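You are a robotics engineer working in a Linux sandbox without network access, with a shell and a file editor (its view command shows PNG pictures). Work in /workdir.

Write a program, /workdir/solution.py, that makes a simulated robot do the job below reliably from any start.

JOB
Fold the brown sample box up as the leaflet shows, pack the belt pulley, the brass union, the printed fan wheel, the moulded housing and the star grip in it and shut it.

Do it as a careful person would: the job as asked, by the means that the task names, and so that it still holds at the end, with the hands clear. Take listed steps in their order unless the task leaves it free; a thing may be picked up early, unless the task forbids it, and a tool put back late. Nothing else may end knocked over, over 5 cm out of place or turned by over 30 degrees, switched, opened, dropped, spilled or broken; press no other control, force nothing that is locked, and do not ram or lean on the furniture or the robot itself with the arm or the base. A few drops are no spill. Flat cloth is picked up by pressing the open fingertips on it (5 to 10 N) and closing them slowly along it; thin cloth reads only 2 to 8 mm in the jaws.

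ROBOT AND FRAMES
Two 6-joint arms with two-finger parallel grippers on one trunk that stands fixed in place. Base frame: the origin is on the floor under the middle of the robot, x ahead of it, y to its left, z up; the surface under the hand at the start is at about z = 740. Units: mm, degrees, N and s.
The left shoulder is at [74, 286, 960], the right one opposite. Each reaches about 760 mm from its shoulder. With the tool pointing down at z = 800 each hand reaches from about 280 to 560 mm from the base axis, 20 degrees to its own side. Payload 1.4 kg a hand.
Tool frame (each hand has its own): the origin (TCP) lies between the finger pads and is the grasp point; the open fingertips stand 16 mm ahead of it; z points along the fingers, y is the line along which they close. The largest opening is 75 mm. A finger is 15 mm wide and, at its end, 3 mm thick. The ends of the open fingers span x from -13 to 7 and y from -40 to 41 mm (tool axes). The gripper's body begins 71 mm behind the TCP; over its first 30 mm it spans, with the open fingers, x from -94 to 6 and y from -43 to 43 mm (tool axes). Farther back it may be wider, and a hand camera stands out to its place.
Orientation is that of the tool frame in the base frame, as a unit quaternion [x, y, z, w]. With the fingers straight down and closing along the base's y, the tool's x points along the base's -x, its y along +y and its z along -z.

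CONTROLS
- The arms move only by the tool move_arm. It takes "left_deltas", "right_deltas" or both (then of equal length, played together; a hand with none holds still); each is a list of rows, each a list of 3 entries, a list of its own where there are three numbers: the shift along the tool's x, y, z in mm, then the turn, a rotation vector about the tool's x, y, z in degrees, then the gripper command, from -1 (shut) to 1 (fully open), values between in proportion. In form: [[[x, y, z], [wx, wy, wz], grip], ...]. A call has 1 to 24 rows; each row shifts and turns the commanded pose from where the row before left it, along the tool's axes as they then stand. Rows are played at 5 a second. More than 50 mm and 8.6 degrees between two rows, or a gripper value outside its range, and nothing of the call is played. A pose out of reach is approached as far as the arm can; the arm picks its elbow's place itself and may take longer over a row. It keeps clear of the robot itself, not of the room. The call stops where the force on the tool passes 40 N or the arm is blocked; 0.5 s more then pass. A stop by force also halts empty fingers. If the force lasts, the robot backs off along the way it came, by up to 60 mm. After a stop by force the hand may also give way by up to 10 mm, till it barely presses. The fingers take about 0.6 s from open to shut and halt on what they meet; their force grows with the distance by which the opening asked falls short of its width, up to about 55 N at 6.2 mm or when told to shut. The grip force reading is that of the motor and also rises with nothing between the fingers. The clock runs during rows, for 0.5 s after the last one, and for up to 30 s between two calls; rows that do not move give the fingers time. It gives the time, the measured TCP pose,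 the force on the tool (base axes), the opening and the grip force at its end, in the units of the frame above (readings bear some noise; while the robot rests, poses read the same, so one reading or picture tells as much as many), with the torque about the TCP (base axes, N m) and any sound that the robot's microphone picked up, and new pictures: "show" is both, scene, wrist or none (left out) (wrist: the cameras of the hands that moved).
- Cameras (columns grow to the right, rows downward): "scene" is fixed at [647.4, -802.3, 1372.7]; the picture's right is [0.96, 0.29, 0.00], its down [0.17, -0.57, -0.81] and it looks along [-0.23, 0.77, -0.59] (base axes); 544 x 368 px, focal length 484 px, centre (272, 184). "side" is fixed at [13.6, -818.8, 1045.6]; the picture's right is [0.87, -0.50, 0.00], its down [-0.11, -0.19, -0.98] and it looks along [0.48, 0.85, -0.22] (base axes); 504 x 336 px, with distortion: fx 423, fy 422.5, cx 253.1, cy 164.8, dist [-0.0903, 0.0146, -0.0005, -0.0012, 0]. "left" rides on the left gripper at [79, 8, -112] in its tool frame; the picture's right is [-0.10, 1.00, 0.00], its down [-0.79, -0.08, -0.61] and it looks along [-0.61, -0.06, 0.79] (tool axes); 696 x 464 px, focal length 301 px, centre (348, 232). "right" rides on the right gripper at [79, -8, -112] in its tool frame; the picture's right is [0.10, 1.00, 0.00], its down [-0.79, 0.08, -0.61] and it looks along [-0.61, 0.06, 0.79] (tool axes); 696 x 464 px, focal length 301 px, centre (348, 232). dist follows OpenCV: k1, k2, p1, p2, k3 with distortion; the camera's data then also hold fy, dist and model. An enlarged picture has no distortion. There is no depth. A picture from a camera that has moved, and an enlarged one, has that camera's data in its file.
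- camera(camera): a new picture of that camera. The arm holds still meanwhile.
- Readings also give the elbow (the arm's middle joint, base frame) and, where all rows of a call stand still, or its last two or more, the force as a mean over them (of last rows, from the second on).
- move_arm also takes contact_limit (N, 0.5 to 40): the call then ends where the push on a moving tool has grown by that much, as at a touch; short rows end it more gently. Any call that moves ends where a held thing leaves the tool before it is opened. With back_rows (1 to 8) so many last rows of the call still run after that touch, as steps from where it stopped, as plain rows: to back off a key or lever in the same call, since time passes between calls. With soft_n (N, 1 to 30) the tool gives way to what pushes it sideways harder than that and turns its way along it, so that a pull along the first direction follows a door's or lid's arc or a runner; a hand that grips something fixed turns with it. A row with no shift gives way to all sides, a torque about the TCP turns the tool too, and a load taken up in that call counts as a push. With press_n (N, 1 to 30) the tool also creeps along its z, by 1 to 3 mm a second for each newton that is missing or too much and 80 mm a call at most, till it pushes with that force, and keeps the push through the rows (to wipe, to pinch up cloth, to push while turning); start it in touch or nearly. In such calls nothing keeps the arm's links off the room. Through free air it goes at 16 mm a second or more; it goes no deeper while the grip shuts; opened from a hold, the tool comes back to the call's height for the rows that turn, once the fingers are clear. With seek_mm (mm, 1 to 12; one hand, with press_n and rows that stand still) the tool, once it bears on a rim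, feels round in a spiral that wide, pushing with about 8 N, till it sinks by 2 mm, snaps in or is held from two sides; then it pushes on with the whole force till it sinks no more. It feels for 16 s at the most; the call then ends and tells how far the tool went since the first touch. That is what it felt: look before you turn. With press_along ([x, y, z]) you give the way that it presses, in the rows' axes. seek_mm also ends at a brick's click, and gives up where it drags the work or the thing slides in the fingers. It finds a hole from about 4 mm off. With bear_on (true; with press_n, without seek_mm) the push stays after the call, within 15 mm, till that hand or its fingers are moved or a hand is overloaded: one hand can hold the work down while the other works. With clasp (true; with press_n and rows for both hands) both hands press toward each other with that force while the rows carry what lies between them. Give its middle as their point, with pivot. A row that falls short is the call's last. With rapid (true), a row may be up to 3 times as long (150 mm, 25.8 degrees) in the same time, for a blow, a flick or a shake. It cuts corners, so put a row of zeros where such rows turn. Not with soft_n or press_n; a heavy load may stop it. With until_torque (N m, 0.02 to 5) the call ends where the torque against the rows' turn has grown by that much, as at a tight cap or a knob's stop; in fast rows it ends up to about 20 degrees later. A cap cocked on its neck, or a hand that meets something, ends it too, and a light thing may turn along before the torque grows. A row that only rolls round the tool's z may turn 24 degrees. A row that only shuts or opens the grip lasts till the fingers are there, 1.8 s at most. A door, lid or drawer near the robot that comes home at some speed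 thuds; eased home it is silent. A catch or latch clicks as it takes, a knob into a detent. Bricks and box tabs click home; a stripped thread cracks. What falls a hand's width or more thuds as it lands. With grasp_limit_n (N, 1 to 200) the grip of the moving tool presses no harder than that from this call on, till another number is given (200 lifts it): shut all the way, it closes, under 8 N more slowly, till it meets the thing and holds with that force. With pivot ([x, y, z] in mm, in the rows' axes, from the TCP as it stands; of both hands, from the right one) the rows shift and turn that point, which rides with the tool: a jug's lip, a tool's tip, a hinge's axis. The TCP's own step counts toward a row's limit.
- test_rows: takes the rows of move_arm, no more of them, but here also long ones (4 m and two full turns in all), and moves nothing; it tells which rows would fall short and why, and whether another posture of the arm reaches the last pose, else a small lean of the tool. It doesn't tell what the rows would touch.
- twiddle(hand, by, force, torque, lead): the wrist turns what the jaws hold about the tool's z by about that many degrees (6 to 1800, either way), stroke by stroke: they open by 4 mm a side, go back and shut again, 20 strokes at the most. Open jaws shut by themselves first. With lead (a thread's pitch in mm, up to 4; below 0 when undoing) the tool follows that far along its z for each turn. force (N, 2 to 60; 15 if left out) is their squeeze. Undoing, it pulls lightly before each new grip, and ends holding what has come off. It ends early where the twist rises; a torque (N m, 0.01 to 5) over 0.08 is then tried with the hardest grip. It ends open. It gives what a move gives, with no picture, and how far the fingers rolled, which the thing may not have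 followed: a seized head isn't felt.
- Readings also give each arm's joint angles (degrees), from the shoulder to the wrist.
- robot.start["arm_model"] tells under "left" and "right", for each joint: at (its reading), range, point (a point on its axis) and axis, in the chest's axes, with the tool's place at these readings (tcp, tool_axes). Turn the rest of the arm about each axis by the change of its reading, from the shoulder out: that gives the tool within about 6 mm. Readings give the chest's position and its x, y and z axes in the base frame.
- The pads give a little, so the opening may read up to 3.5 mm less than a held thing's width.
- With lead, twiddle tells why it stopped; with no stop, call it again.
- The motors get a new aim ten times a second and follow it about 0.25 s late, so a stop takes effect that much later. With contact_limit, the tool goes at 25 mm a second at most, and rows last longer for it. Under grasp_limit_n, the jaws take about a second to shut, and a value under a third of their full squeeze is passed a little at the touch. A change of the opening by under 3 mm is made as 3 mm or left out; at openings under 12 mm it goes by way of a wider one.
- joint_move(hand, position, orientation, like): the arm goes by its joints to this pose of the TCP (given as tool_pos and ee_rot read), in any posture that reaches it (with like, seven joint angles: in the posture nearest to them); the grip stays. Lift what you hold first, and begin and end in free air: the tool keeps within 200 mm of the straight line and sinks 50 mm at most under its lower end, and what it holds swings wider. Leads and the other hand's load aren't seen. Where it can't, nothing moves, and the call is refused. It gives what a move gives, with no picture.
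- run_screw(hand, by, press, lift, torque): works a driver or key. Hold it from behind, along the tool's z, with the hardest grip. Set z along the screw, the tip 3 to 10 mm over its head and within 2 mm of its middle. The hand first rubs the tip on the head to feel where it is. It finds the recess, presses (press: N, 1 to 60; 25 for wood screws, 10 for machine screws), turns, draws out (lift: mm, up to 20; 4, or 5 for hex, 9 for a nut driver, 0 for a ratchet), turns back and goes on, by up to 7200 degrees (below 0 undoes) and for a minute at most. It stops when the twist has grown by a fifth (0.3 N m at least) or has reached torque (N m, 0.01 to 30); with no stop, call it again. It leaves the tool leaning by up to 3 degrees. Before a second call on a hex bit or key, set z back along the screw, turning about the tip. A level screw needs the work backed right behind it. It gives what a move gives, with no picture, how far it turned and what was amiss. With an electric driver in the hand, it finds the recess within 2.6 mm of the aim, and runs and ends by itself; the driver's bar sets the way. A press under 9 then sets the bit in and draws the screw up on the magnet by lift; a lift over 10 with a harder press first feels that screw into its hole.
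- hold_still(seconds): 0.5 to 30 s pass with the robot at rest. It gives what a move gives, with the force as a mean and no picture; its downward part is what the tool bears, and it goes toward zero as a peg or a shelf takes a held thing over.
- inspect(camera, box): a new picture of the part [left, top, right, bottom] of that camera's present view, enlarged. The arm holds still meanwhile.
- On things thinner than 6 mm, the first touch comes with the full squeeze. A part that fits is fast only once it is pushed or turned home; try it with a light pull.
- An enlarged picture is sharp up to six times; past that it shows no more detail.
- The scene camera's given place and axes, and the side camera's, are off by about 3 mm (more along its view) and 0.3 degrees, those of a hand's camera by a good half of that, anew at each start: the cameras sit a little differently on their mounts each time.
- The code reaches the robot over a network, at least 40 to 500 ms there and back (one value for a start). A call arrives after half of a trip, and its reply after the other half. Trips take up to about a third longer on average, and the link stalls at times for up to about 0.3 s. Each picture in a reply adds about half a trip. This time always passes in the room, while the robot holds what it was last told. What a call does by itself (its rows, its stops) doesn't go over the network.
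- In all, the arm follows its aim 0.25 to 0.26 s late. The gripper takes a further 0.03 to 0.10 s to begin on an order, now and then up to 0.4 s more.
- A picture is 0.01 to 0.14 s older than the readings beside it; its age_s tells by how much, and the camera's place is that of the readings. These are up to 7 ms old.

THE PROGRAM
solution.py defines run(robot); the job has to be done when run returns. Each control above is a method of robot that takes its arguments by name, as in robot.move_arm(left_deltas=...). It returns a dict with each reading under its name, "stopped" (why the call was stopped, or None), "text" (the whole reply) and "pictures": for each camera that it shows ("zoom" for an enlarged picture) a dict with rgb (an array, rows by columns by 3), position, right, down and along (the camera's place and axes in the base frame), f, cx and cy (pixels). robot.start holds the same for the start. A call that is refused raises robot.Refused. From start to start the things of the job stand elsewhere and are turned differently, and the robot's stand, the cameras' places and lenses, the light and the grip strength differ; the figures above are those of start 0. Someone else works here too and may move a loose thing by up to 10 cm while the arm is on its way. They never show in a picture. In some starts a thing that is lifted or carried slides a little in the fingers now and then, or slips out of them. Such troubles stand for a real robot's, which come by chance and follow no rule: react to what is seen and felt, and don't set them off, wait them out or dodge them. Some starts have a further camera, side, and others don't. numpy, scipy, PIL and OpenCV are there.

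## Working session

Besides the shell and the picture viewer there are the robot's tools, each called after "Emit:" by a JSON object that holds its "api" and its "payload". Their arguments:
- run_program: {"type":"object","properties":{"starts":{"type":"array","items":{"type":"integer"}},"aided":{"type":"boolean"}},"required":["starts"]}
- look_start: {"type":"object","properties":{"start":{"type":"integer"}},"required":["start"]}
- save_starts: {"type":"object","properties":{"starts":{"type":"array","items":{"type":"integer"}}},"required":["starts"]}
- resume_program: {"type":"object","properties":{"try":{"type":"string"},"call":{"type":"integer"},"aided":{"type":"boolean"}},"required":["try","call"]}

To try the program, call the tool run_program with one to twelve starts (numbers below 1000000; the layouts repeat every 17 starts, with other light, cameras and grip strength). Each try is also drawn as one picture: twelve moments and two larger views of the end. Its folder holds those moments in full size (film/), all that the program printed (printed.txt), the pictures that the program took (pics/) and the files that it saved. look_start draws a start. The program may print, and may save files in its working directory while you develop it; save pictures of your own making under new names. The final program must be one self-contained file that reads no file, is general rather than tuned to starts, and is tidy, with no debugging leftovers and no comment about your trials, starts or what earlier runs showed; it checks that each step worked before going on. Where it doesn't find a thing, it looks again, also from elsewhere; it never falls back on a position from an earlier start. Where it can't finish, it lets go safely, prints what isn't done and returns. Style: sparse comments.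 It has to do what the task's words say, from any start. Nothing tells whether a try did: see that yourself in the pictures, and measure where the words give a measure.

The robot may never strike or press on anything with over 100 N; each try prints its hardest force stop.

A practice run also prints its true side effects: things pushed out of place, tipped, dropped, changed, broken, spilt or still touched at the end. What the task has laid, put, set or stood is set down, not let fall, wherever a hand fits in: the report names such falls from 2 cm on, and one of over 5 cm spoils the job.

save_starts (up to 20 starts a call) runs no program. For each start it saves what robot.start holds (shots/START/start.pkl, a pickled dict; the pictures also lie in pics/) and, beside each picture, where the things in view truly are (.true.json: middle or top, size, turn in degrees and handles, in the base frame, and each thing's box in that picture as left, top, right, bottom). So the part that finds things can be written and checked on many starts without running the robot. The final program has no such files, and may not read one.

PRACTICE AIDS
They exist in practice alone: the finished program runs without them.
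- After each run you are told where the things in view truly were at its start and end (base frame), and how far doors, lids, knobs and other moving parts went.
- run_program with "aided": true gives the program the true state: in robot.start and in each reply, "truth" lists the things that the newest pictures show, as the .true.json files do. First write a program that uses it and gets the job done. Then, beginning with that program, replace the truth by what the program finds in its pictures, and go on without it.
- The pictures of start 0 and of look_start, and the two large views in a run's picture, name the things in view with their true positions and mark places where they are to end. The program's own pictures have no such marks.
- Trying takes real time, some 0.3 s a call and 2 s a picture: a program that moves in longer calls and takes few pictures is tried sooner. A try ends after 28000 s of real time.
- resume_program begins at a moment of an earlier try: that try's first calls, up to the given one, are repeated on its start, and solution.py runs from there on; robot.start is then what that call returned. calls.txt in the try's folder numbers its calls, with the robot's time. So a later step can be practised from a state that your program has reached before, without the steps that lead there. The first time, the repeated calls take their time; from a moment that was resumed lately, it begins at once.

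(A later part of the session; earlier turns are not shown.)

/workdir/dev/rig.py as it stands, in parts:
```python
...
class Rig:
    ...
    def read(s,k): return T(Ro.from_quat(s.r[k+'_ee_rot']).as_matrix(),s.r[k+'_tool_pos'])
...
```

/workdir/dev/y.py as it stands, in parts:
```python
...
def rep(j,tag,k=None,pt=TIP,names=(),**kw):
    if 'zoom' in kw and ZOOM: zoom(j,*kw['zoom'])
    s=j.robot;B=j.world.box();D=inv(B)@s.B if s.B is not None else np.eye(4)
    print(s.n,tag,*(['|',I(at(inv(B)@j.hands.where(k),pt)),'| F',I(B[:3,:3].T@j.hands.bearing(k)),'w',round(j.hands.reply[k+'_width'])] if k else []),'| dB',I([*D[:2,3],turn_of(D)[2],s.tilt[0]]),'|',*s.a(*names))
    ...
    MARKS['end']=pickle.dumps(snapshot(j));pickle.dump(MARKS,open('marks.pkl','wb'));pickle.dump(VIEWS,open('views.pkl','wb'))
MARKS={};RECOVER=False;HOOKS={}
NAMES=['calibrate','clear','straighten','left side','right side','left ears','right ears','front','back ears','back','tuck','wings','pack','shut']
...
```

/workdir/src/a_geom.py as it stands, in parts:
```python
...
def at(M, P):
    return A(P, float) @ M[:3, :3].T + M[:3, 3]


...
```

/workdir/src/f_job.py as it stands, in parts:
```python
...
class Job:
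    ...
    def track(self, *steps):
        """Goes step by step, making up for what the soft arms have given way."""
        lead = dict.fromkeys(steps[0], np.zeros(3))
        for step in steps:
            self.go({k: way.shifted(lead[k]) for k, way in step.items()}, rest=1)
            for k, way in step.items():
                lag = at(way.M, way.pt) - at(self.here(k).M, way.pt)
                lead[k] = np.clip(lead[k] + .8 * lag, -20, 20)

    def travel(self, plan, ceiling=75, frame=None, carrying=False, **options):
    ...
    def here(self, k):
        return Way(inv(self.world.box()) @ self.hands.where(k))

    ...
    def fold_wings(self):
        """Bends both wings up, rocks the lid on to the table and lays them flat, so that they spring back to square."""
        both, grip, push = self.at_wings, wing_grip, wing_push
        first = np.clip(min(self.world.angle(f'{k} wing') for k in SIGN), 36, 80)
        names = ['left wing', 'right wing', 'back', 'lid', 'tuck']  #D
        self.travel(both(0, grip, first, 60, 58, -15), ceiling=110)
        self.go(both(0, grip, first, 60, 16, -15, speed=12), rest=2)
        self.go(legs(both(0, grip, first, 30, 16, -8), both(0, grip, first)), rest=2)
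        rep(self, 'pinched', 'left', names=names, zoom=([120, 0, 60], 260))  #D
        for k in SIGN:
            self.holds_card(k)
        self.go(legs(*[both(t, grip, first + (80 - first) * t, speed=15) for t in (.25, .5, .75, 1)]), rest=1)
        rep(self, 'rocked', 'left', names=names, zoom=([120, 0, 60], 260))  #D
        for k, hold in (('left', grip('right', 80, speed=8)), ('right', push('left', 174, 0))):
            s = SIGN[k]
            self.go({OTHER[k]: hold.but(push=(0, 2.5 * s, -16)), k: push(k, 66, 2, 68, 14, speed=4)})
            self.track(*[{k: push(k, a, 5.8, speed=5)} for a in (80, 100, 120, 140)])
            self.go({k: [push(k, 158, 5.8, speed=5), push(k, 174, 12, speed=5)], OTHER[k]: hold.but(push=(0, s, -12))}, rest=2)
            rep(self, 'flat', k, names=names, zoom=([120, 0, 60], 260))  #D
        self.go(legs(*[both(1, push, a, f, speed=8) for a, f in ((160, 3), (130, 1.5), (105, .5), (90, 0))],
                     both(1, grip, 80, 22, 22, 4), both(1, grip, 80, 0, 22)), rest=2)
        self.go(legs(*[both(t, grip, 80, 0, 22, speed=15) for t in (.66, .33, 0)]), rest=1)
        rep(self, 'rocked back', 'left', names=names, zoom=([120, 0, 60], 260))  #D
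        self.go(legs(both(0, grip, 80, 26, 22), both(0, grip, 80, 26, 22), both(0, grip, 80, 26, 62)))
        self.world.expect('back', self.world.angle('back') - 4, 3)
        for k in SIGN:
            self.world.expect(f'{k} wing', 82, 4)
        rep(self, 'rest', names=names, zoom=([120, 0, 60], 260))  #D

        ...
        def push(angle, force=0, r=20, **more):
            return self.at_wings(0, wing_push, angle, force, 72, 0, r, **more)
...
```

```bash
cd /workdir && for s in 4 6 8 9 10 11 12 14 15 16; do echo == $s; grep -v "CLASH.*box" runs/067_start$s/log.txt | sed -n '/# back [0-9]/,/# wings/p' | grep -E " (rest|seen|lifted|pinched|turned|recovered) |FAILED" | cut -c1-170 ; done
```

```text
== 4
142 rest | 131 -165 85 | F -5 0 4 w 0 | dB 4 8 1 1 | (-0.5) (13.2) 1.5
143 seen 39 | dB -3 4 -0 1 | (-0.5)
145 lifted | 134 -57 183 | F -2 1 2 w 24 | dB -3 4 -0 1 | 0.2 (-0.5) 3.6
146 pinched | 133 -58 184 | F 2 0 -0 w 2 | dB -3 4 -0 1 | 10.9 (-0.5) 4.4
147 turned | 175 -58 123 | F 2 2 0 w 2 | dB -3 4 -0 1 | 127.4 (-0.5) 3.2
150 seen 67 | dB -1 4 1 0 | 66.5
== 6
158 rest | 137 -163 89 | F -6 -1 4 w 0 | dB 2 -1 -0 1 | (-0.1) (14.4) 1.5
159 seen 41 | dB -5 -3 -1 1 | (-0.1)
161 lifted | 137 -55 183 | F -1 0 1 w 24 | dB -5 -3 -1 1 | 0.2 (-0.1) 3.6
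162 pinched | 136 -55 183 | F 3 0 0 w 2 | dB -5 -3 -1 1 | 11.0 (-0.1) 4.8
163 turned | 177 -55 122 | F -1 -0 -1 w 2 | dB -5 -3 -1 1 | 126.9 (-0.1) 3.1
166 seen 69 | dB -5 -2 -1 0 | 66.0
== 8
145 rest | 134 -165 87 | F -6 0 3 w 0 | dB 17 6 1 1 | (-0.5) (13.2) 1.3
146 seen 38 | dB 13 2 0 1 | (-0.5)
148 lifted | 134 -56 182 | F -3 0 -0 w 24 | dB 12 2 0 0 | 0.2 (-0.5) 4.0
149 pinched | 132 -57 183 | F 3 -0 -0 w 2 | dB 12 2 0 0 | 9.9 (-0.5) 5.2
150 turned | 176 -57 120 | F 3 0 -1 w 2 | dB 12 2 0 0 | 128.0 (-0.5) 3.3
153 seen 69 | dB 13 3 0 0 | 65.5
== 9
150 rest | 132 -164 86 | F -7 -0 3 w 0 | dB 14 5 1 1 | (-0.6) (13.7) 1.3
151 seen 39 | dB 8 2 0 1 | (-0.6)
153 lifted | 135 -56 183 | F -1 0 -0 w 24 | dB 7 2 0 1 | 0.2 (-0.6) 3.9
154 pinched | 134 -56 183 | F 8 0 1 w 2 | dB 7 2 0 1 | 11.3 (-0.6) 5.1
155 turned | 175 -56 122 | F 1 2 -2 w 2 | dB 7 2 -1 1 | 127.7 (-0.6) 3.3
158 seen 69 | dB 9 2 -0 0 | 65.9
== 10
142 rest | 137 -166 89 | F -5 0 3 w 0 | dB -4 5 1 2 | (-0.6) (14.1) 1.3
143 seen 41 | dB -12 3 0 2 | (-0.6)
145 lifted | 137 -56 184 | F 0 1 0 w 24 | dB -13 3 -1 1 | 0.1 (-0.6) 3.6
146 pinched | 137 -55 184 | F 1 1 0 w 2 | dB -13 3 -1 1 | 10.6 (-0.6) 5.1
147 turned | 175 -56 117 | F 3 1 -4 w 2 | dB -13 3 -1 1 | 127.5 (-0.6) 2.9
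150 seen 69 | dB -11 4 -1 0 | 65.5
== 11
150 rest | 135 -166 87 | F -5 -0 2 w 0 | dB 22 -0 1 1 | (-0.0) (12.5) 0.9
151 seen 37 | dB 15 -5 0 0 | (-0.0)
153 lifted | 135 -59 179 | F -1 0 1 w 24 | dB 14 -5 0 0 | -0.0 (-0.0) (0.1)
154 pinched | 139 -58 183 | F -0 0 -0 w 0 | dB 14 -5 0 0 | -0.0 (-0.0) (0.1)
FAILED 154 the card is not between the fingers ['fold_tuck', 'holds_card', 'check']
162 recovered 348 3 -0 91 85 94 38 1 0 90 83 90 1 88 84 91 0 | dB 14 -3 0 0 |
167 lifted | 138 -56 187 | F -1 0 0 w 24 | dB 14 -3 0 0 | 0.1 (39.2) 3.7
168 pinched | 136 -57 185 | F 2 2 -1 w 2 | dB 14 -3 0 0 | 10.4 (39.2) 5.4
169 turned | 174 -57 121 | F -1 1 -1 w 2 | dB 14 -3 -1 0 | 126.8 (39.2) 3.3
172 seen 68 | dB 14 -2 0 0 | 65.7
== 12
150 rest | 132 -163 85 | F -5 -0 2 w 0 | dB 13 1 0 1 | (-0.0) (14.2) 1.3
151 seen 40 | dB 6 0 -1 1 | (-0.0)
153 lifted | 133 -56 181 | F -1 0 0 w 24 | dB 5 0 -1 0 | 0.2 (-0.0) 3.9
154 pinched | 131 -56 182 | F 4 1 0 w 2 | dB 5 0 -1 1 | 9.2 (-0.0) 5.1
155 turned | 175 -56 124 | F -1 0 -2 w 2 | dB 5 0 -1 0 | 126.9 (-0.0) 3.6
158 seen 67 | dB 7 1 -1 0 | 65.5
== 14
178 rest | 135 -164 89 | F 1 -1 -1 w 0 | dB 10 1 0 1 | (-0.0) (14.1) 1.4
179 seen 41 | dB 3 -3 -0 1 | (-0.0)
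181 lifted | 137 -55 187 | F -3 0 -1 w 24 | dB 2 -4 -0 0 | 0.1 (-0.0) 3.5
182 pinched | 136 -55 187 | F 2 0 -1 w 2 | dB 2 -4 -0 0 | 10.0 (-0.0) 4.6
183 turned | 175 -55 119 | F 1 -0 -2 w 2 | dB 2 -4 -0 0 | 127.6 (-0.0) 2.9
186 seen 68 | dB 3 -3 0 0 | 66.3
== 15
142 rest | 137 -165 88 | F -3 1 1 w 0 | dB 1 -10 -0 2 | (-0.5) (14.1) 1.5
143 seen 41 | dB -6 -12 -1 2 | (-0.5)
145 lifted | 137 -56 182 | F 5 -1 1 w 24 | dB -7 -12 -2 1 | -0.1 (-0.5) 3.4
146 pinched | 135 -56 183 | F 2 -0 -0 w 2 | dB -7 -12 -2 1 | 10.2 (-0.5) 5.0
147 turned | 177 -57 121 | F -1 0 -3 w 2 | dB -7 -12 -2 1 | 127.3 (-0.5) 3.0
150 seen 69 | dB -5 -10 -1 0 | 65.0
== 16
142 rest | 133 -164 88 | F -5 -0 3 w 0 | dB 13 -2 1 1 | (-0.1) (13.8) 1.4
143 seen 40 | dB 7 -5 0 1 | (-0.1)
145 lifted | 134 -56 182 | F -1 -0 1 w 24 | dB 7 -6 -1 0 | 0.0 (-0.1) (0.5)
146 pinched | 135 -56 185 | F 3 0 -0 w 0 | dB 7 -6 -1 0 | 0.0 (-0.1) (0.5)
FAILED 146 the card is not between the fingers ['fold_tuck', 'holds_card', 'check']
154 recovered 346 2 -0 88 85 94 39 -0 -1 89 84 90 2 88 84 91 0 | dB 5 -5 -1 0 |
159 lifted | 142 -55 181 | F -3 -1 1 w 24 | dB 5 -5 0 0 | 0.1 (38.6) 3.6
160 pinched | 141 -56 182 | F 4 0 -0 w 2 | dB 5 -5 0 0 | 11.4 (38.6) 4.5
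161 turned | 177 -55 119 | F -0 0 -1 w 2 | dB 5 -5 0 0 | 126.4 (38.6) 3.2
164 seen 69 | dB 6 -5 -0 0 | 64.9
```

```bash
cd /workdir && python3 - <<'E'
import re
p='src/f_job.py';s=open(p).read()
s=s.replace("""            for k, way in step.items():
                lag = at(way.M, way.pt) - at(self.here(k).M, way.pt)
""","""            for k, way in step.items():
                lag = at(way.M, way.pt) - at(self.here(k).M, way.pt)
                if TRACE: rep(self, f'track {I(lag)}', k, way.pt, names=TRACE, zoom=([180, 0, 30], 220))  #D
""")
s=s.replace("""            self.track(*[{k: push(k, a, 5.8, speed=5)} for a in (80, 100, 120, 140)])
""","""            rep(self, 'open', k, push(k, 66, 2, 68, 14).pt, names=names, zoom=([180, 0, 30], 220))  #D
            self.track(*[{k: push(k, a, 5.8, speed=5)} for a in (80, 100, 120, 140)])
""")
open(p,'w').write(s)
p='dev/y.py';s=open(p).read()
s=s.replace("MARKS={};RECOVER","TRACE=[];MARKS={};RECOVER")
open(p,'w').write(s)
E
dev/b from=067_start4:wings until=wings "TRACE=['left wing','right wing']" TRIES=1 ZOOM=False
```

```text
resume 067_start4 call 150
```

Emit:
{"api": "resume_program", "payload": {"try": "067_start4", "call": 150, "aided": true}}

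```text
start 4: the program ran to its end; ended at 578 s after 20 calls; force stops 0; side effects: none; picture: runs/068_start4/film.png
truly, at the start (base frame, mm): brown sample box middle [415.0, -12.0, 741.0], turned -87.0 degrees; belt pulley middle [312.0, 252.0, 748.0], turned -93.0 degrees; brown sample box inside top [417.0, -12.0, 743.0], turned -87.0 degrees; brass union middle [420.0, 229.0, 749.0], turned -16.0 degrees; printed fan wheel middle [243.0, -194.0, 749.0], turned -96.0 degrees; moulded housing middle [393.0, -239.0, 748.0], turned 61.0 degrees; star grip middle [308.0, -313.0, 749.0], turned -71.0 degrees; brown sample box left front ear middle [314.0, 96.0, 741.0], turned to -0.0 degrees (shut 90.0, open 0.0); brown sample box left side middle [408.0, 102.0, 741.0], turned to 0.0 degrees (shut 90.0, open 0.0); brown sample box front wall middle [324.0, -18.0, 741.0], turned to -0.0 degrees (shut 90.0, open 0.0); brown sample box wall top middle [298.0, -20.0, 741.0], turned to -0.0 degrees (shut 90.0, open 0.0); brown sample box inner wall middle [272.0, -21.0, 741.0], turned to 0.0 degrees (shut 90.0, open 0.0); brown sample box right front ear middle [328.0, -132.0, 741.0], turned to -0.0 degrees (shut 90.0, open 0.0); brown sample box left back ear middle [499.0, 107.0, 741.0], turned to 0.0 degrees (shut 90.0, open 0.0); brown sample box back wall middle [507.0, -7.0, 741.0], turned to -0.0 degrees (shut 90.0, open 0.0); brown sample box right side middle [422.0, -126.0, 741.0], turned to 0.0 degrees (shut 90.0, open 0.0)
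truly, at the end (base frame, mm): brown sample box middle [337.0, 13.0, 741.0], turned -89.0 degrees; belt pulley middle [312.0, 252.0, 748.0], turned -93.0 degrees; brown sample box inside top [339.0, 13.0, 743.0], turned -89.0 degrees; brass union middle [420.0, 229.0, 749.0], turned -16.0 degrees; printed fan wheel middle [284.0, -228.0, 749.0], turned -94.0 degrees; moulded housing middle [393.0, -239.0, 748.0], turned 61.0 degrees; star grip middle [308.0, -313.0, 749.0], turned -71.0 degrees; brown sample box left lid wing middle [482.0, 106.0, 824.0], turned to 83.8 degrees (shut 90.0, open 0.0); brown sample box right lid wing middle [486.0, -73.0, 824.0], turned to 81.6 degrees (shut 90.0, open 0.0); brown sample box right back ear middle [404.0, -51.0, 764.0], turned to 91.0 degrees (shut 90.0, open 0.0); brown sample box left back ear middle [401.0, 81.0, 764.0], turned to 90.7 degrees (shut 90.0, open 0.0); brown sample box lid middle [492.0, 17.0, 809.0], turned to 0.3 degrees (shut 90.0, open 0.0); brown sample box lid flap middle [538.0, 18.0, 866.0], turned to 66.2 degrees (shut 90.0, open 0.0); brown sample box right side middle [339.0, -78.0, 764.0], turned to 90.3 degrees (shut 90.0, open 0.0); brown sample box back wall middle [424.0, 15.0, 755.0], turned to 37.9 degrees (shut 90.0, open 0.0); brown sample box left side middle [335.0, 105.0, 764.0], turned to 89.8 degrees (shut 90.0, open 0.0)
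truly, parts that move: brown sample box left front ear turns from 90 (shut) to 0 (open) degrees: -0 at the start, -5.2 to 115.6 on the way, 89.6 at the end; brown sample box left side turns from 90 (shut) to 0 (open) degrees: 0 at the start, -0.1 to 137.1 on the way, 89.8 at the end; brown sample box front wall turns from 90 (shut) to 0 (open) degrees: -0 at the start, -0.1 to 90.7 on the way, 89.3 at the end; brown sample box wall top turns from 90 (shut) to 0 (open) degrees: -0 at the start, -0 to 97.6 on the way, 86.8 at the end; brown sample box inner wall turns from 90 (shut) to 0 (open) degrees: 0 at the start, 0 to 110.3 on the way, 92.3 at the end; brown sample box right front ear turns from 90 (shut) to 0 (open) degrees: -0 at the start, -1.5 to 113.4 on the way, 89.6 at the end; brown sample box left back ear turns from 90 (shut) to 0 (open) degrees: 0 at the start, -5.2 to 172 on the way, 90.7 at the end; brown sample box back wall turns from 90 (shut) to 0 (open) degrees: -0 at the start, -0.8 to 39 on the way, 37.9 at the end
```

```bash
cd /workdir && dev/lg | cut -c1-150 | grep -v "CLASH.*box"; python3 dev/sheet.py 067_start4 film : 4 >/dev/null 2>&1; cat dev/sheet.py | head -30
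```

```text
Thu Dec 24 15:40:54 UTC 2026
== runs/068_start4
# wings 150 518
153 pinched | 158 105 85 | F -1 -1 1 w 2 | dB -1 8 1 0 | 35.3 36.0 38.2 1.8 66.4
154 rocked | 191 94 19 | F 3 -1 -0 w 2 | dB 11 6 1 35 | 79.4 78.8 35.3 -1.1 66.3
155 open | 190 98 26 | F -12 1 2 w 15 | dB 12 4 1 36 | 60.5 82.5 35.2 0.2 66.2
156 track -2 -2 -3 | 190 94 32 | F 2 -7 -1 w 22 | dB 12 3 1 36 | 75.2 83.4
157 track -2 -9 5 | 190 91 25 | F 1 -7 -1 w 22 | dB 12 5 1 35 | 90.1 80.8
158 track -2 -8 7 | 190 81 21 | F 0 -6 -1 w 22 | dB 12 5 1 35 | 122.7 79.7
159 track 0 -4 5 | 188 69 16 | F 8 -8 -2 w 22 | dB 12 5 1 35 | 152.0 79.7
160 flat | 187 49 14 | F 1 -1 -14 w 22 | dB 12 5 1 35 | 172.0 79.7 35.2 0.1 66.2
161 open | 177 -95 20 | F -2 -0 3 w 15 | dB 12 4 1 35 | 172.0 66.5 35.1 0.1 66.2
162 track 9 -7 3 | 179 -85 27 | F -2 4 1 w 22 | dB 12 4 1 35 | 172.0 94.1
163 track 9 0 3 | 179 -83 27 | F 4 6 0 w 22 | dB 12 4 1 35 | 172.0 99.7
164 track 6 3 2 | 182 -75 25 | F 5 6 -2 w 22 | dB 12 4 1 35 | 172.0 117.4
165 track 5 3 1 | 183 -68 20 | F 5 4 -3 w 22 | dB 12 4 1 35 | 172.0 137.9
166 flat | 185 -51 12 | F -2 1 -15 w 22 | dB 12 4 1 35 | 172.0 172.0 35.1 0.1 66.2
168 rocked back | 147 93 93 | F -4 1 0 w 2 | dB -4 4 2 1 | 78.6 81.6 35.0 4.1 66.2
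169 rest | dB -3 4 1 0 | 83.8 81.6 37.9 0.3 66.2
170 seen 82 79 | dB -2 3 0 0 | 83.8 81.6
import sys,glob,cv2,numpy as np,os
run=sorted(glob.glob('/workdir/runs/'+(sys.argv[1] if sys.argv[1]!='.' else '')+'*'))[-1];pat=sys.argv[2];sel=sys.argv[3] if len(sys.argv)>3 else ':';cols=int(sys.argv[4]) if len(sys.argv)>4 else 4
f=sorted(glob.glob(run+'/film/*.png')) if pat=='film' else sorted([x for p in pat.split(',') for x in glob.glob(run+'/pics/*'+p+'*.png')],key=lambda x:int(os.path.basename(x).split('_')[0]))
if sel.startswith('n'): 
    a,b=[int(x) for x in sel[1:].split('-')];f=[x for x in f if a<=int(os.path.basename(x).split('_')[0])<=b]
else: f=eval('f['+sel+']') if ':' in sel else [f[int(i)] for i in sel.split(',')]
w=min(696,1600//cols);h=w*2//3;ims=[]
for x in f:
    im=cv2.resize(cv2.imread(x),(w,h),interpolation=cv2.INTER_AREA);cv2.putText(im,os.path.basename(x)[:-4],(3,15),0,.5,(0,0,255),1);ims.append(im)
while len(ims)%cols: ims.append(ims[0]*0)
cv2.imwrite('/workdir/tmp/a.png',np.vstack([np.hstack(ims[i:i+cols]) for i in range(0,len(ims),cols)]));print(run,len(f))
```

```bash
cd /workdir && cat tmp/st.py; cat tmp/lib.py | head -40; cat tmp/v3.py
```

```text
"""state before each view vs truth: RUN lo hi names"""
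exec(open('/workdir/tmp/lib.py').read())
run=sorted(glob.glob('/workdir/runs/'+sys.argv[1]+'*'))[-1];V=pickle.load(open(run+'/views.pkl','rb'));names=sys.argv[4].split(',')
for d in V:
    if not int(sys.argv[2])<=d['n']<=int(sys.argv[3]): continue
    W=World(740);W.x,W.P=d['x'].copy(),d['P'].copy();W.play=d['play'];v=View(d['k'],d['pic'],d['tool'],d['q'],d['width']);a0=W.angles();g=W.update(v);a=W.angles()
    print(d['n'],d['k'][0],g.sum(1),' '.join(f"{n}:{a0[n]:.0f}>{a[n]:.0f}~{W.P[W.FLAP[n],W.FLAP[n]]**.5:.1f}/{d['ang'].get(n,[-1])[0]:.0f}" for n in names))
import pickle,time,glob,json,sys
exec(''.join(open(f).read() for f in sorted(glob.glob('/workdir/src/[abc]*.py'))))
np.set_printoptions(precision=1,suppress=True,linewidth=200)
def draw(W,v,col=(0,0,255),im=None,sc=1):
    if im is None: im=cv2.resize(v.pic['rgb'][...,::-1],None,fx=sc,fy=sc,interpolation=cv2.INTER_CUBIC)
    m,n,px,J,fl=W.outline(v,W.x)
    for a,b in zip((m+.5)*sc-.5,n): cv2.line(im,tuple(np.round(a).astype(int)),tuple(np.round(a+b*3).astype(int)),col,1)
    return im
def sheet(ims,c):
    while len(ims)%c: ims.append(ims[0]*0)
    cv2.imwrite('/workdir/tmp/a.png',np.vstack([np.hstack(ims[i:i+c]) for i in range(0,len(ims),c)]))
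exec(open('/workdir/tmp/lib.py').read())
run=sorted(glob.glob('/workdir/runs/'+sys.argv[1]+'*'))[-1];V=pickle.load(open(run+'/views.pkl','rb'));ims=[]
for d in V:
    if f"{d['n']}{d['k'][0]}" not in sys.argv[2].split(','): continue
    W=World(740);W.x,W.P=d['x'].copy(),d['P'].copy();v=View(d['k'],d['pic'],d['tool'],d['q'],d['width']);a0=W.angles();W.play=d["play"]
    x,P,g=W.fit(v,W.P,np.zeros(len(W.x)));im=np.ascontiguousarray(v.pic['rgb'][...,::-1])
    m,n,px,J,fl=W.outline(v,x);ins,out=(sample(v.kind,(m+n*(s*(1.5+px))[:,None])[None])[0] for s in(-1,1))
    for a,b,i,o in zip(m,n,ins,out): cv2.line(im,tuple(np.round(a).astype(int)),tuple(np.round(a+b*4).astype(int)),(0,0,255) if i<-.6 else (255,0,255) if o>.6 else (255,0,0),1)
    ims.append(im);g=dict(zip(FLAPS,g.T));a=W.angles(x)
    print(d['n'],d['k'],' '.join(f"{n}:{a0[n]:.0f}>{a[n]:.0f}/{d['ang'].get(n,[-1])[0]:.0f}#{g[n][0]}-{g[n][1]}" for n in FLAPS if g[n][1]>1))
sheet(ims,2)
```

```bash
cd /workdir && python3 tmp/st.py 067_start4 238 244 "left wing,right wing,back,lid"; python3 tmp/st.py 067_start10 169 171 "left wing,right wing,back,lid";  python3 tmp/st.py 067_start10 222 225 "left wing,right wing,back,lid"; python3 tmp/st.py 067_start16 233 236 "left wing,right wing,back,lid"; python3 tmp/st.py 067_start6 248 251 "left wing,right wing,back,lid"; python3 tmp/sv.py 067_start10 170,223 2
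```

```text
238 l [132   3] left wing:68>68~0.4/72 right wing:75>75~0.7/79 back:34>34~0.2/35 lid:0>0~0.3/-1
238 r [134   2] left wing:68>68~0.4/72 right wing:75>75~0.7/79 back:34>34~0.2/35 lid:0>0~0.3/-1
242 l [126   2] left wing:98>98~4.0/79 right wing:98>95~2.1/99 back:32>40~0.4/40 lid:0>0~0.3/-1
242 r [122   5] left wing:98>98~4.0/79 right wing:95>94~2.0/99 back:40>39~0.3/40 lid:0>0~0.3/-1
170 l [116  11] left wing:82>62~0.5/84 right wing:82>78~3.4/80 back:34>34~0.8/34 lid:1>1~1.0/2
170 r [112   7] left wing:62>62~0.4/84 right wing:78>76~2.4/80 back:34>33~0.5/34 lid:1>2~0.7/2
171 l [171   1] left wing:62>62~0.4/84 right wing:76>77~1.5/80 back:33>34~0.5/34 lid:2>1~0.6/2
171 r [199   1] left wing:62>78~1.5/84 right wing:77>77~4.5/80 back:34>32~0.8/34 lid:1>3~1.1/2
224 l [121   1] left wing:98>98~4.0/104 right wing:98>98~4.0/99 back:31>31~0.5/31 lid:2>2~0.3/1
224 r [127   0] left wing:98>95~2.8/104 right wing:98>98~4.0/99 back:31>30~0.3/31 lid:2>2~0.3/1
235 l [102   0] left wing:98>98~4.0/104 right wing:98>98~4.0/100 back:34>28~0.6/28 lid:-0>-0~0.2/-1
235 r [133   2] left wing:98>98~4.0/104 right wing:98>98~4.0/100 back:28>27~0.3/28 lid:-0>-0~0.2/-1
250 l [105   0] left wing:98>98~4.0/104 right wing:98>98~4.0/100 back:31>27~0.4/29 lid:1>1~0.3/-1
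250 r [127   1] left wing:98>98~4.0/104 right wing:98>98~4.0/100 back:27>27~0.3/29 lid:1>1~0.3/-1
['170l', '170r', '171l', '171r', '172l', '173l', '177l', '181l', '182l', '186l', '190l', '191r', '192r', '195r', '199r', '200r', '201r', '203r', '207r', '211r', '212r', '216r', '220l', '220r', '224l', '224r', '237l', '237r']
```

View /workdir/tmp/a.png

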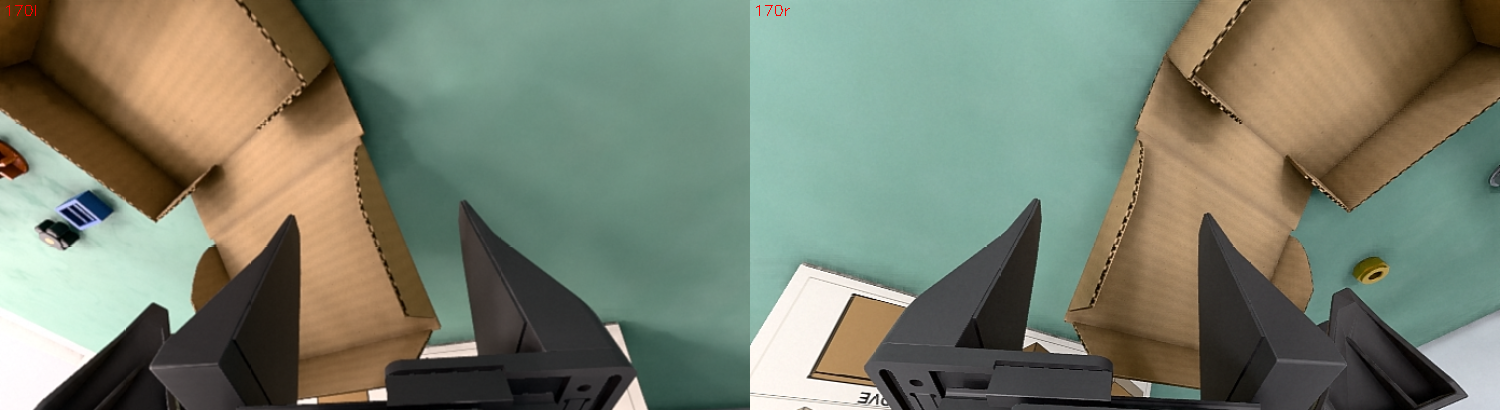

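```bash
cd /workdir && grep -v "CLASH.*box" runs/067_start14/log.txt | sed -n '1,/# left side/p' | cut -c1-190 | head -50; grep -v "CLASH.*box" runs/067_start14/log.txt | sed -n '/# pack/,$p' | cut -c1-170 | head -50; sed -n 30,52p runs/067_start14/calls.txt | cut -c1-150
```

```text
# calibrate 0 0
6 calibrated | dB 1 -1 0 0 |
# clear 6 20
parts l 379 167, 479 193, 401 -295,
parts l 378 167, 476 193, 401 -296,
parts l 378 167,
12 took 378 167 58 | -248 155 1 | F 2 -0 -0 w 37 | dB 2 -2 0 0 |
14 put | -282 209 1 | F 1 -0 -2 w 37 | dB 2 -2 0 0 |
parts l 377 230, 478 193, 402 -297,
parts l 376 231, 477 193, 402 -295,
parts l 476 194,
20 took 476 194 52 | -178 229 2 | F -2 -1 0 w 34 | dB 2 -2 0 0 |
22 put | -198 262 2 | F 2 0 -4 w 34 | dB 2 -2 0 0 |
parts l 376 230, 402 -296,
parts l 376 231, 477 232, 402 -293,
parts r 464 -332, 377 230,
parts r 401 -297, 463 -334, 375 230, 479 234,
# straighten 29 88
CLASH 33 beam left 4
SHORT 34 left hand out of reach, approached as far as the arm can: row 3 (row 3: the arm would meet the robot's body; short by 6.0 mm and 0.0 degrees)
SHORT 35 left hand out of reach, approached as far as the arm can: row 1 (row 1: the arm would meet the robot's body; short by 12.0 mm and 2.0 degrees)
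CLASH 35 beam left -2
SHORT 36 left hand out of reach, approached as far as the arm can: row 1 (row 1: the arm would meet the robot's body; short by 18.0 mm and 1.0 degrees)
SHORT 37 left hand out of reach, approached as far as the arm can: row 1 (row 1: the arm would meet the robot's body; short by 19.0 mm and 1.0 degrees)
SHORT 38 left hand out of reach, approached as far as the arm can: row 1 (row 1: the arm would meet the robot's body; short by 4.0 mm and 3.0 degrees)
  look 42 left [193   3] [-42.5  27.3   0.1]
43 straight 413 -28 740 0 0 -13 | dB 4 -2 -0 0 |
STOP 48 stopped in row 3 (right hand): the force on the tool passed its limit at 40 N (the readings are from after the stop); the commanded pose is now the me
FAILED 48 the arm was stopped ['straighten', 'track', 'go']
  look 55 left [212   0] [-20.3  -2.1   0. ]
56 recovered 400 -5 -6 0 0 0 0 0 0 -0 0 -0 0 -0 0 0 0 | dB 3 -2 -0 0 |
65 straight 401 -0 740 -0 0 -2 | dB 3 -2 -0 0 |
# left side 65 174
# pack 206 656
parts l 375 231, 477 232, 401 -295,
parts l 375 230, 477 232,
211 took 375 230 58 | 29 227 0 | F -1 -1 -2 w 35 | dB 2 -2 -1 0 |
FAILED 213 the box is not as expected ['pack', 'fetch', 'put', 'check']
222 recovered 347 1 1 88 85 94 35 0 65 91 84 91 81 90 84 92 77 | dB 3 -2 -1 0 |
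parts l 477 233, 401 -295,
parts l 476 233,
228 took 476 233 52 | 129 232 1 | F -1 -0 -1 w 34 | dB 2 -3 -1 0 |
FAILED 229 the box is not as expected ['pack', 'fetch', 'put', 'check']
238 recovered 347 1 1 88 85 94 35 0 65 90 84 90 81 89 84 92 77 | dB 2 -2 -1 0 |
parts l 402 -295,
parts r 400 -297, 481 -276, 325 194,
parts r 404 -296, 481 -275,
245 took 404 -296 57 | 51 -299 3 | F 1 -1 -1 w 36 | dB 1 -3 -1 0 |
249 put | -23 -51 7 | F -0 1 -3 w 36 | dB 2 -3 -1 0 |
parts r 480 -276, 327 195,
parts r 480 -276, 465 -332,
254 took 480 -276 50 | 128 -280 2 | F -2 0 -1 w 28 | dB 1 -3 -1 0 |
258 put | 28 -27 6 | F 2 1 -3 w 28 | dB 1 -3 -1 0 |
parts r 327 194,
parts l 320 155, 465 -330,
parts l 321 155,
264 took 321 155 59 | -26 155 2 | F -0 1 -2 w 35 | dB 1 -3 -1 0 |
FAILED 265 the box is not as expected ['pack', 'fetch', 'put', 'check']
30 92.2 s move_arm
31 96.0 s move_arm
32 99.0 s move_arm
33 101.5 s move_arm
34 103.0 s move_arm
35 104.1 s move_arm
36 105.2 s move_arm
37 106.4 s move_arm
38 107.5 s move_arm
39 109.3 s move_arm
40 110.7 s move_arm
41 111.8 s joint_move
42 115.6 s move_arm
43 119.2 s move_arm
44 123.4 s move_arm
45 127.3 s move_arm
46 129.2 s move_arm
47 131.2 s move_arm
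48 132.5 s move_arm
49 134.9 s move_arm
50 136.5 s move_arm
51 137.6 s joint_move
52 139.1 s move_arm
```

```bash
cd /workdir && dev/sum 067 140 8
```

```text
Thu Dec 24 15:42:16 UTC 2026
== 067_start10 # shut 220 673 | 237 seen 88 92 | dB -14 3 0 0 | (31.2) 93.7
== 067_start11 # shut 246 808 | 263 seen 88 91 | dB 13 -2 -0 0 | 87.3 93.0
FAILED 154 the card is not between the fingers ['fold_tuck', 'holds_card', 'check']
162 recovered 348 3 -0 91 85 94 38 1 0 90 83 90 1 88 84 91 0 | dB 14 -3 0 0 |
== 067_start12 # shut 227 730 | 244 seen 88 91 | dB 5 1 -1 0 | (28.3) 93.1
== 067_start14 # pack 206 656 | FAILED 265 the box is not as expected ['pack', 'fetch', 'put', 'check'
SHORT 34 left hand out of reach, approached as far as the arm can: row 3 (row 3: the arm would meet the robot's body; short by 6.0 mm and 0.
SHORT 35 left hand out of reach, approached as far as the arm can: row 1 (row 1: the arm would meet the robot's body; short by 12.0 mm and 2
SHORT 36 left hand out of reach, approached as far as the arm can: row 1 (row 1: the arm would meet the robot's body; short by 18.0 mm and 1
SHORT 37 left hand out of reach, approached as far as the arm can: row 1 (row 1: the arm would meet the robot's body; short by 19.0 mm and 1
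SHORT 38 left hand out of reach, approached as far as the arm can: row 1 (row 1: the arm would meet the robot's body; short by 4.0 mm and 3.
STOP 48 stopped in row 3 (right hand): the force on the tool passed its limit at 40 N (the readings are from after the stop); the commanded 
FAILED 48 the arm was stopped ['straighten', 'track', 'go']
56 recovered 400 -5 -6 0 0 0 0 0 0 -0 0 -0 0 -0 0 0 0 | dB 3 -2 -0 0 |
== 067_start15 # shut 217 632 | 235 seen 87 92 | dB -6 -10 -1 0 | (28.1) 93.1
== 067_start16 # shut 231 714 | 249 seen 88 90 | dB 4 -5 -1 0 | (28.1) 93.2
FAILED 146 the card is not between the fingers ['fold_tuck', 'holds_card', 'check']
154 recovered 346 2 -0 88 85 94 39 -0 -1 89 84 90 2 88 84 91 0 | dB 5 -5 -1 0 |
== 067_start2 # front 108 304 | FAILED 172 the card is not between the fingers ['roll_front', 'holds_c
STOP 13 stopped in row 6 (left hand): the held thing left the tool; the commanded pose is now the measured one
13 slipped | 108 299 27 | F 3 -3 -1 w 11 | dB 3 -3 0 0 |
FAILED 128 the card is not between the fingers ['roll_front', 'holds_card', 'check']
136 recovered 412 7 -0 49 30 67 0 0 -0 61 54 72 1 60 53 72 0 | dB 2 -2 0 0 |
FAILED 150 the card is not between the fingers ['roll_front', 'holds_card', 'check']
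158 recovered 406 13 1 40 28 49 0 0 -0 72 56 72 2 66 57 76 0 | dB 5 -2 -0 0 |
FAILED 172 the card is not between the fingers ['roll_front', 'holds_card', 'check']
== 067_start3 # front 105 338 | FAILED 209 the card is not between the fingers ['roll_front', 'holds_c
FAILED 125 the card is not between the fingers ['roll_front', 'holds_card', 'check']
CLASH 127 hands 14
134 recovered 410 17 -6 49 20 76 0 -0 -0 76 61 72 2 59 55 97 0 | dB 1 -1 -0 0 |
FAILED 148 the card is not between the fingers ['roll_front', 'holds_card', 'check']
156 recovered 406 23 -5 41 17 56 0 -0 -0 72 57 73 2 66 57 78 0 | dB 3 -1 -1 0 |
FAILED 209 the card is not between the fingers ['roll_front', 'holds_card', 'check']
== 067_start4 # shut 233 798 | FAILED 290 the lid does not come down ['shut', 'swing_lid', 'check']
STOP 195 stopped in row 16 (right hand): the held thing left the tool; the commanded pose is now the measured one
195 slipped | -41 -265 27 | F -1 -1 -0 w 0 | dB -1 5 0 0 |
FAILED 246 the lid does not come down ['shut', 'swing_lid', 'check']
254 recovered 288 -30 -10 89 85 94 45 20 64 89 86 91 78 89 86 92 97 | dB -3 4 1 0 |
FAILED 268 the lid does not come down ['shut', 'swing_lid', 'check']
276 recovered 296 -28 -5 89 85 94 45 21 64 90 86 91 79 89 85 92 97 | dB -4 4 0 0 |
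FAILED 290 the lid does not come down ['shut', 'swing_lid', 'check']
== 067_start6 # shut 246 817 | 263 seen 88 91 | dB -6 -3 -1 0 | (29.0) 93.1
STOP 192 stopped in row 15 (left hand): the held thing left the tool; the commanded pose is now the measured one
192 slipped | -22 259 25 | F -0 0 -0 w 0 | dB -6 -1 -0 0 |
== 067_start8 # shut 221 656 | 238 seen 87 92 | dB 13 2 0 0 | (28.1) 93.2
STOP 110 stopped in row 3 (left hand): the held thing left the tool; the commanded pose is now the measured one
== 067_start9 # shut 227 713 | 245 seen 86 92 | dB 7 2 0 0 | (27.9) 94.2
```

```bash
cd /workdir && python3 tmp/st.py 067_start14 211 265 "back" ; python3 tmp/sv.py 067_start14 213,229,247,256 2 | cut -c1-50
```

```text
213 l [15  0] back:35>35~0.6/36
221 l [195   2] back:35>35~0.5/36
221 r [215   5] back:35>35~0.4/36
222 l [147   1] back:35>35~0.4/36
222 r [168   0] back:35>35~0.4/36
223 l [123   1] back:35>35~0.4/36
223 r [106   0] back:35>35~0.3/36
224 l [155   7] back:35>35~0.3/36
224 r [158   2] back:35>35~0.3/36
225 l [157   7] back:35>35~0.3/36
226 l [0 0] back:35>35~0.3/36
229 l [13  0] back:35>35~0.3/36
237 l [200   0] back:35>35~0.3/36
237 r [218   3] back:35>35~0.3/36
238 l [155   2] back:35>35~0.3/36
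238 r [169   0] back:35>35~0.3/36
239 l [108   0] back:35>35~0.3/36
239 r [107   3] back:35>35~0.2/36
240 l [151   3] back:35>36~0.2/36
240 r [153   6] back:36>35~0.2/36
241 l [154   5] back:35>36~0.2/36
242 r [155   6] back:36>36~0.2/36
243 r [0 0] back:36>36~0.2/36
247 r [43  0] back:36>35~0.2/36
251 r [154   7] back:35>35~0.2/36
252 r [0 0] back:35>35~0.2/36
256 r [45  0] back:35>35~0.2/36
260 r [153   5] back:35>35~0.2/36
261 l [145   5] back:35>36~0.2/36
262 l [61  1] back:36>35~0.2/36
265 l [14  7] back:35>35~0.2/36
['206l', '206r', '207l', '207r', '208l', '209l', '
```

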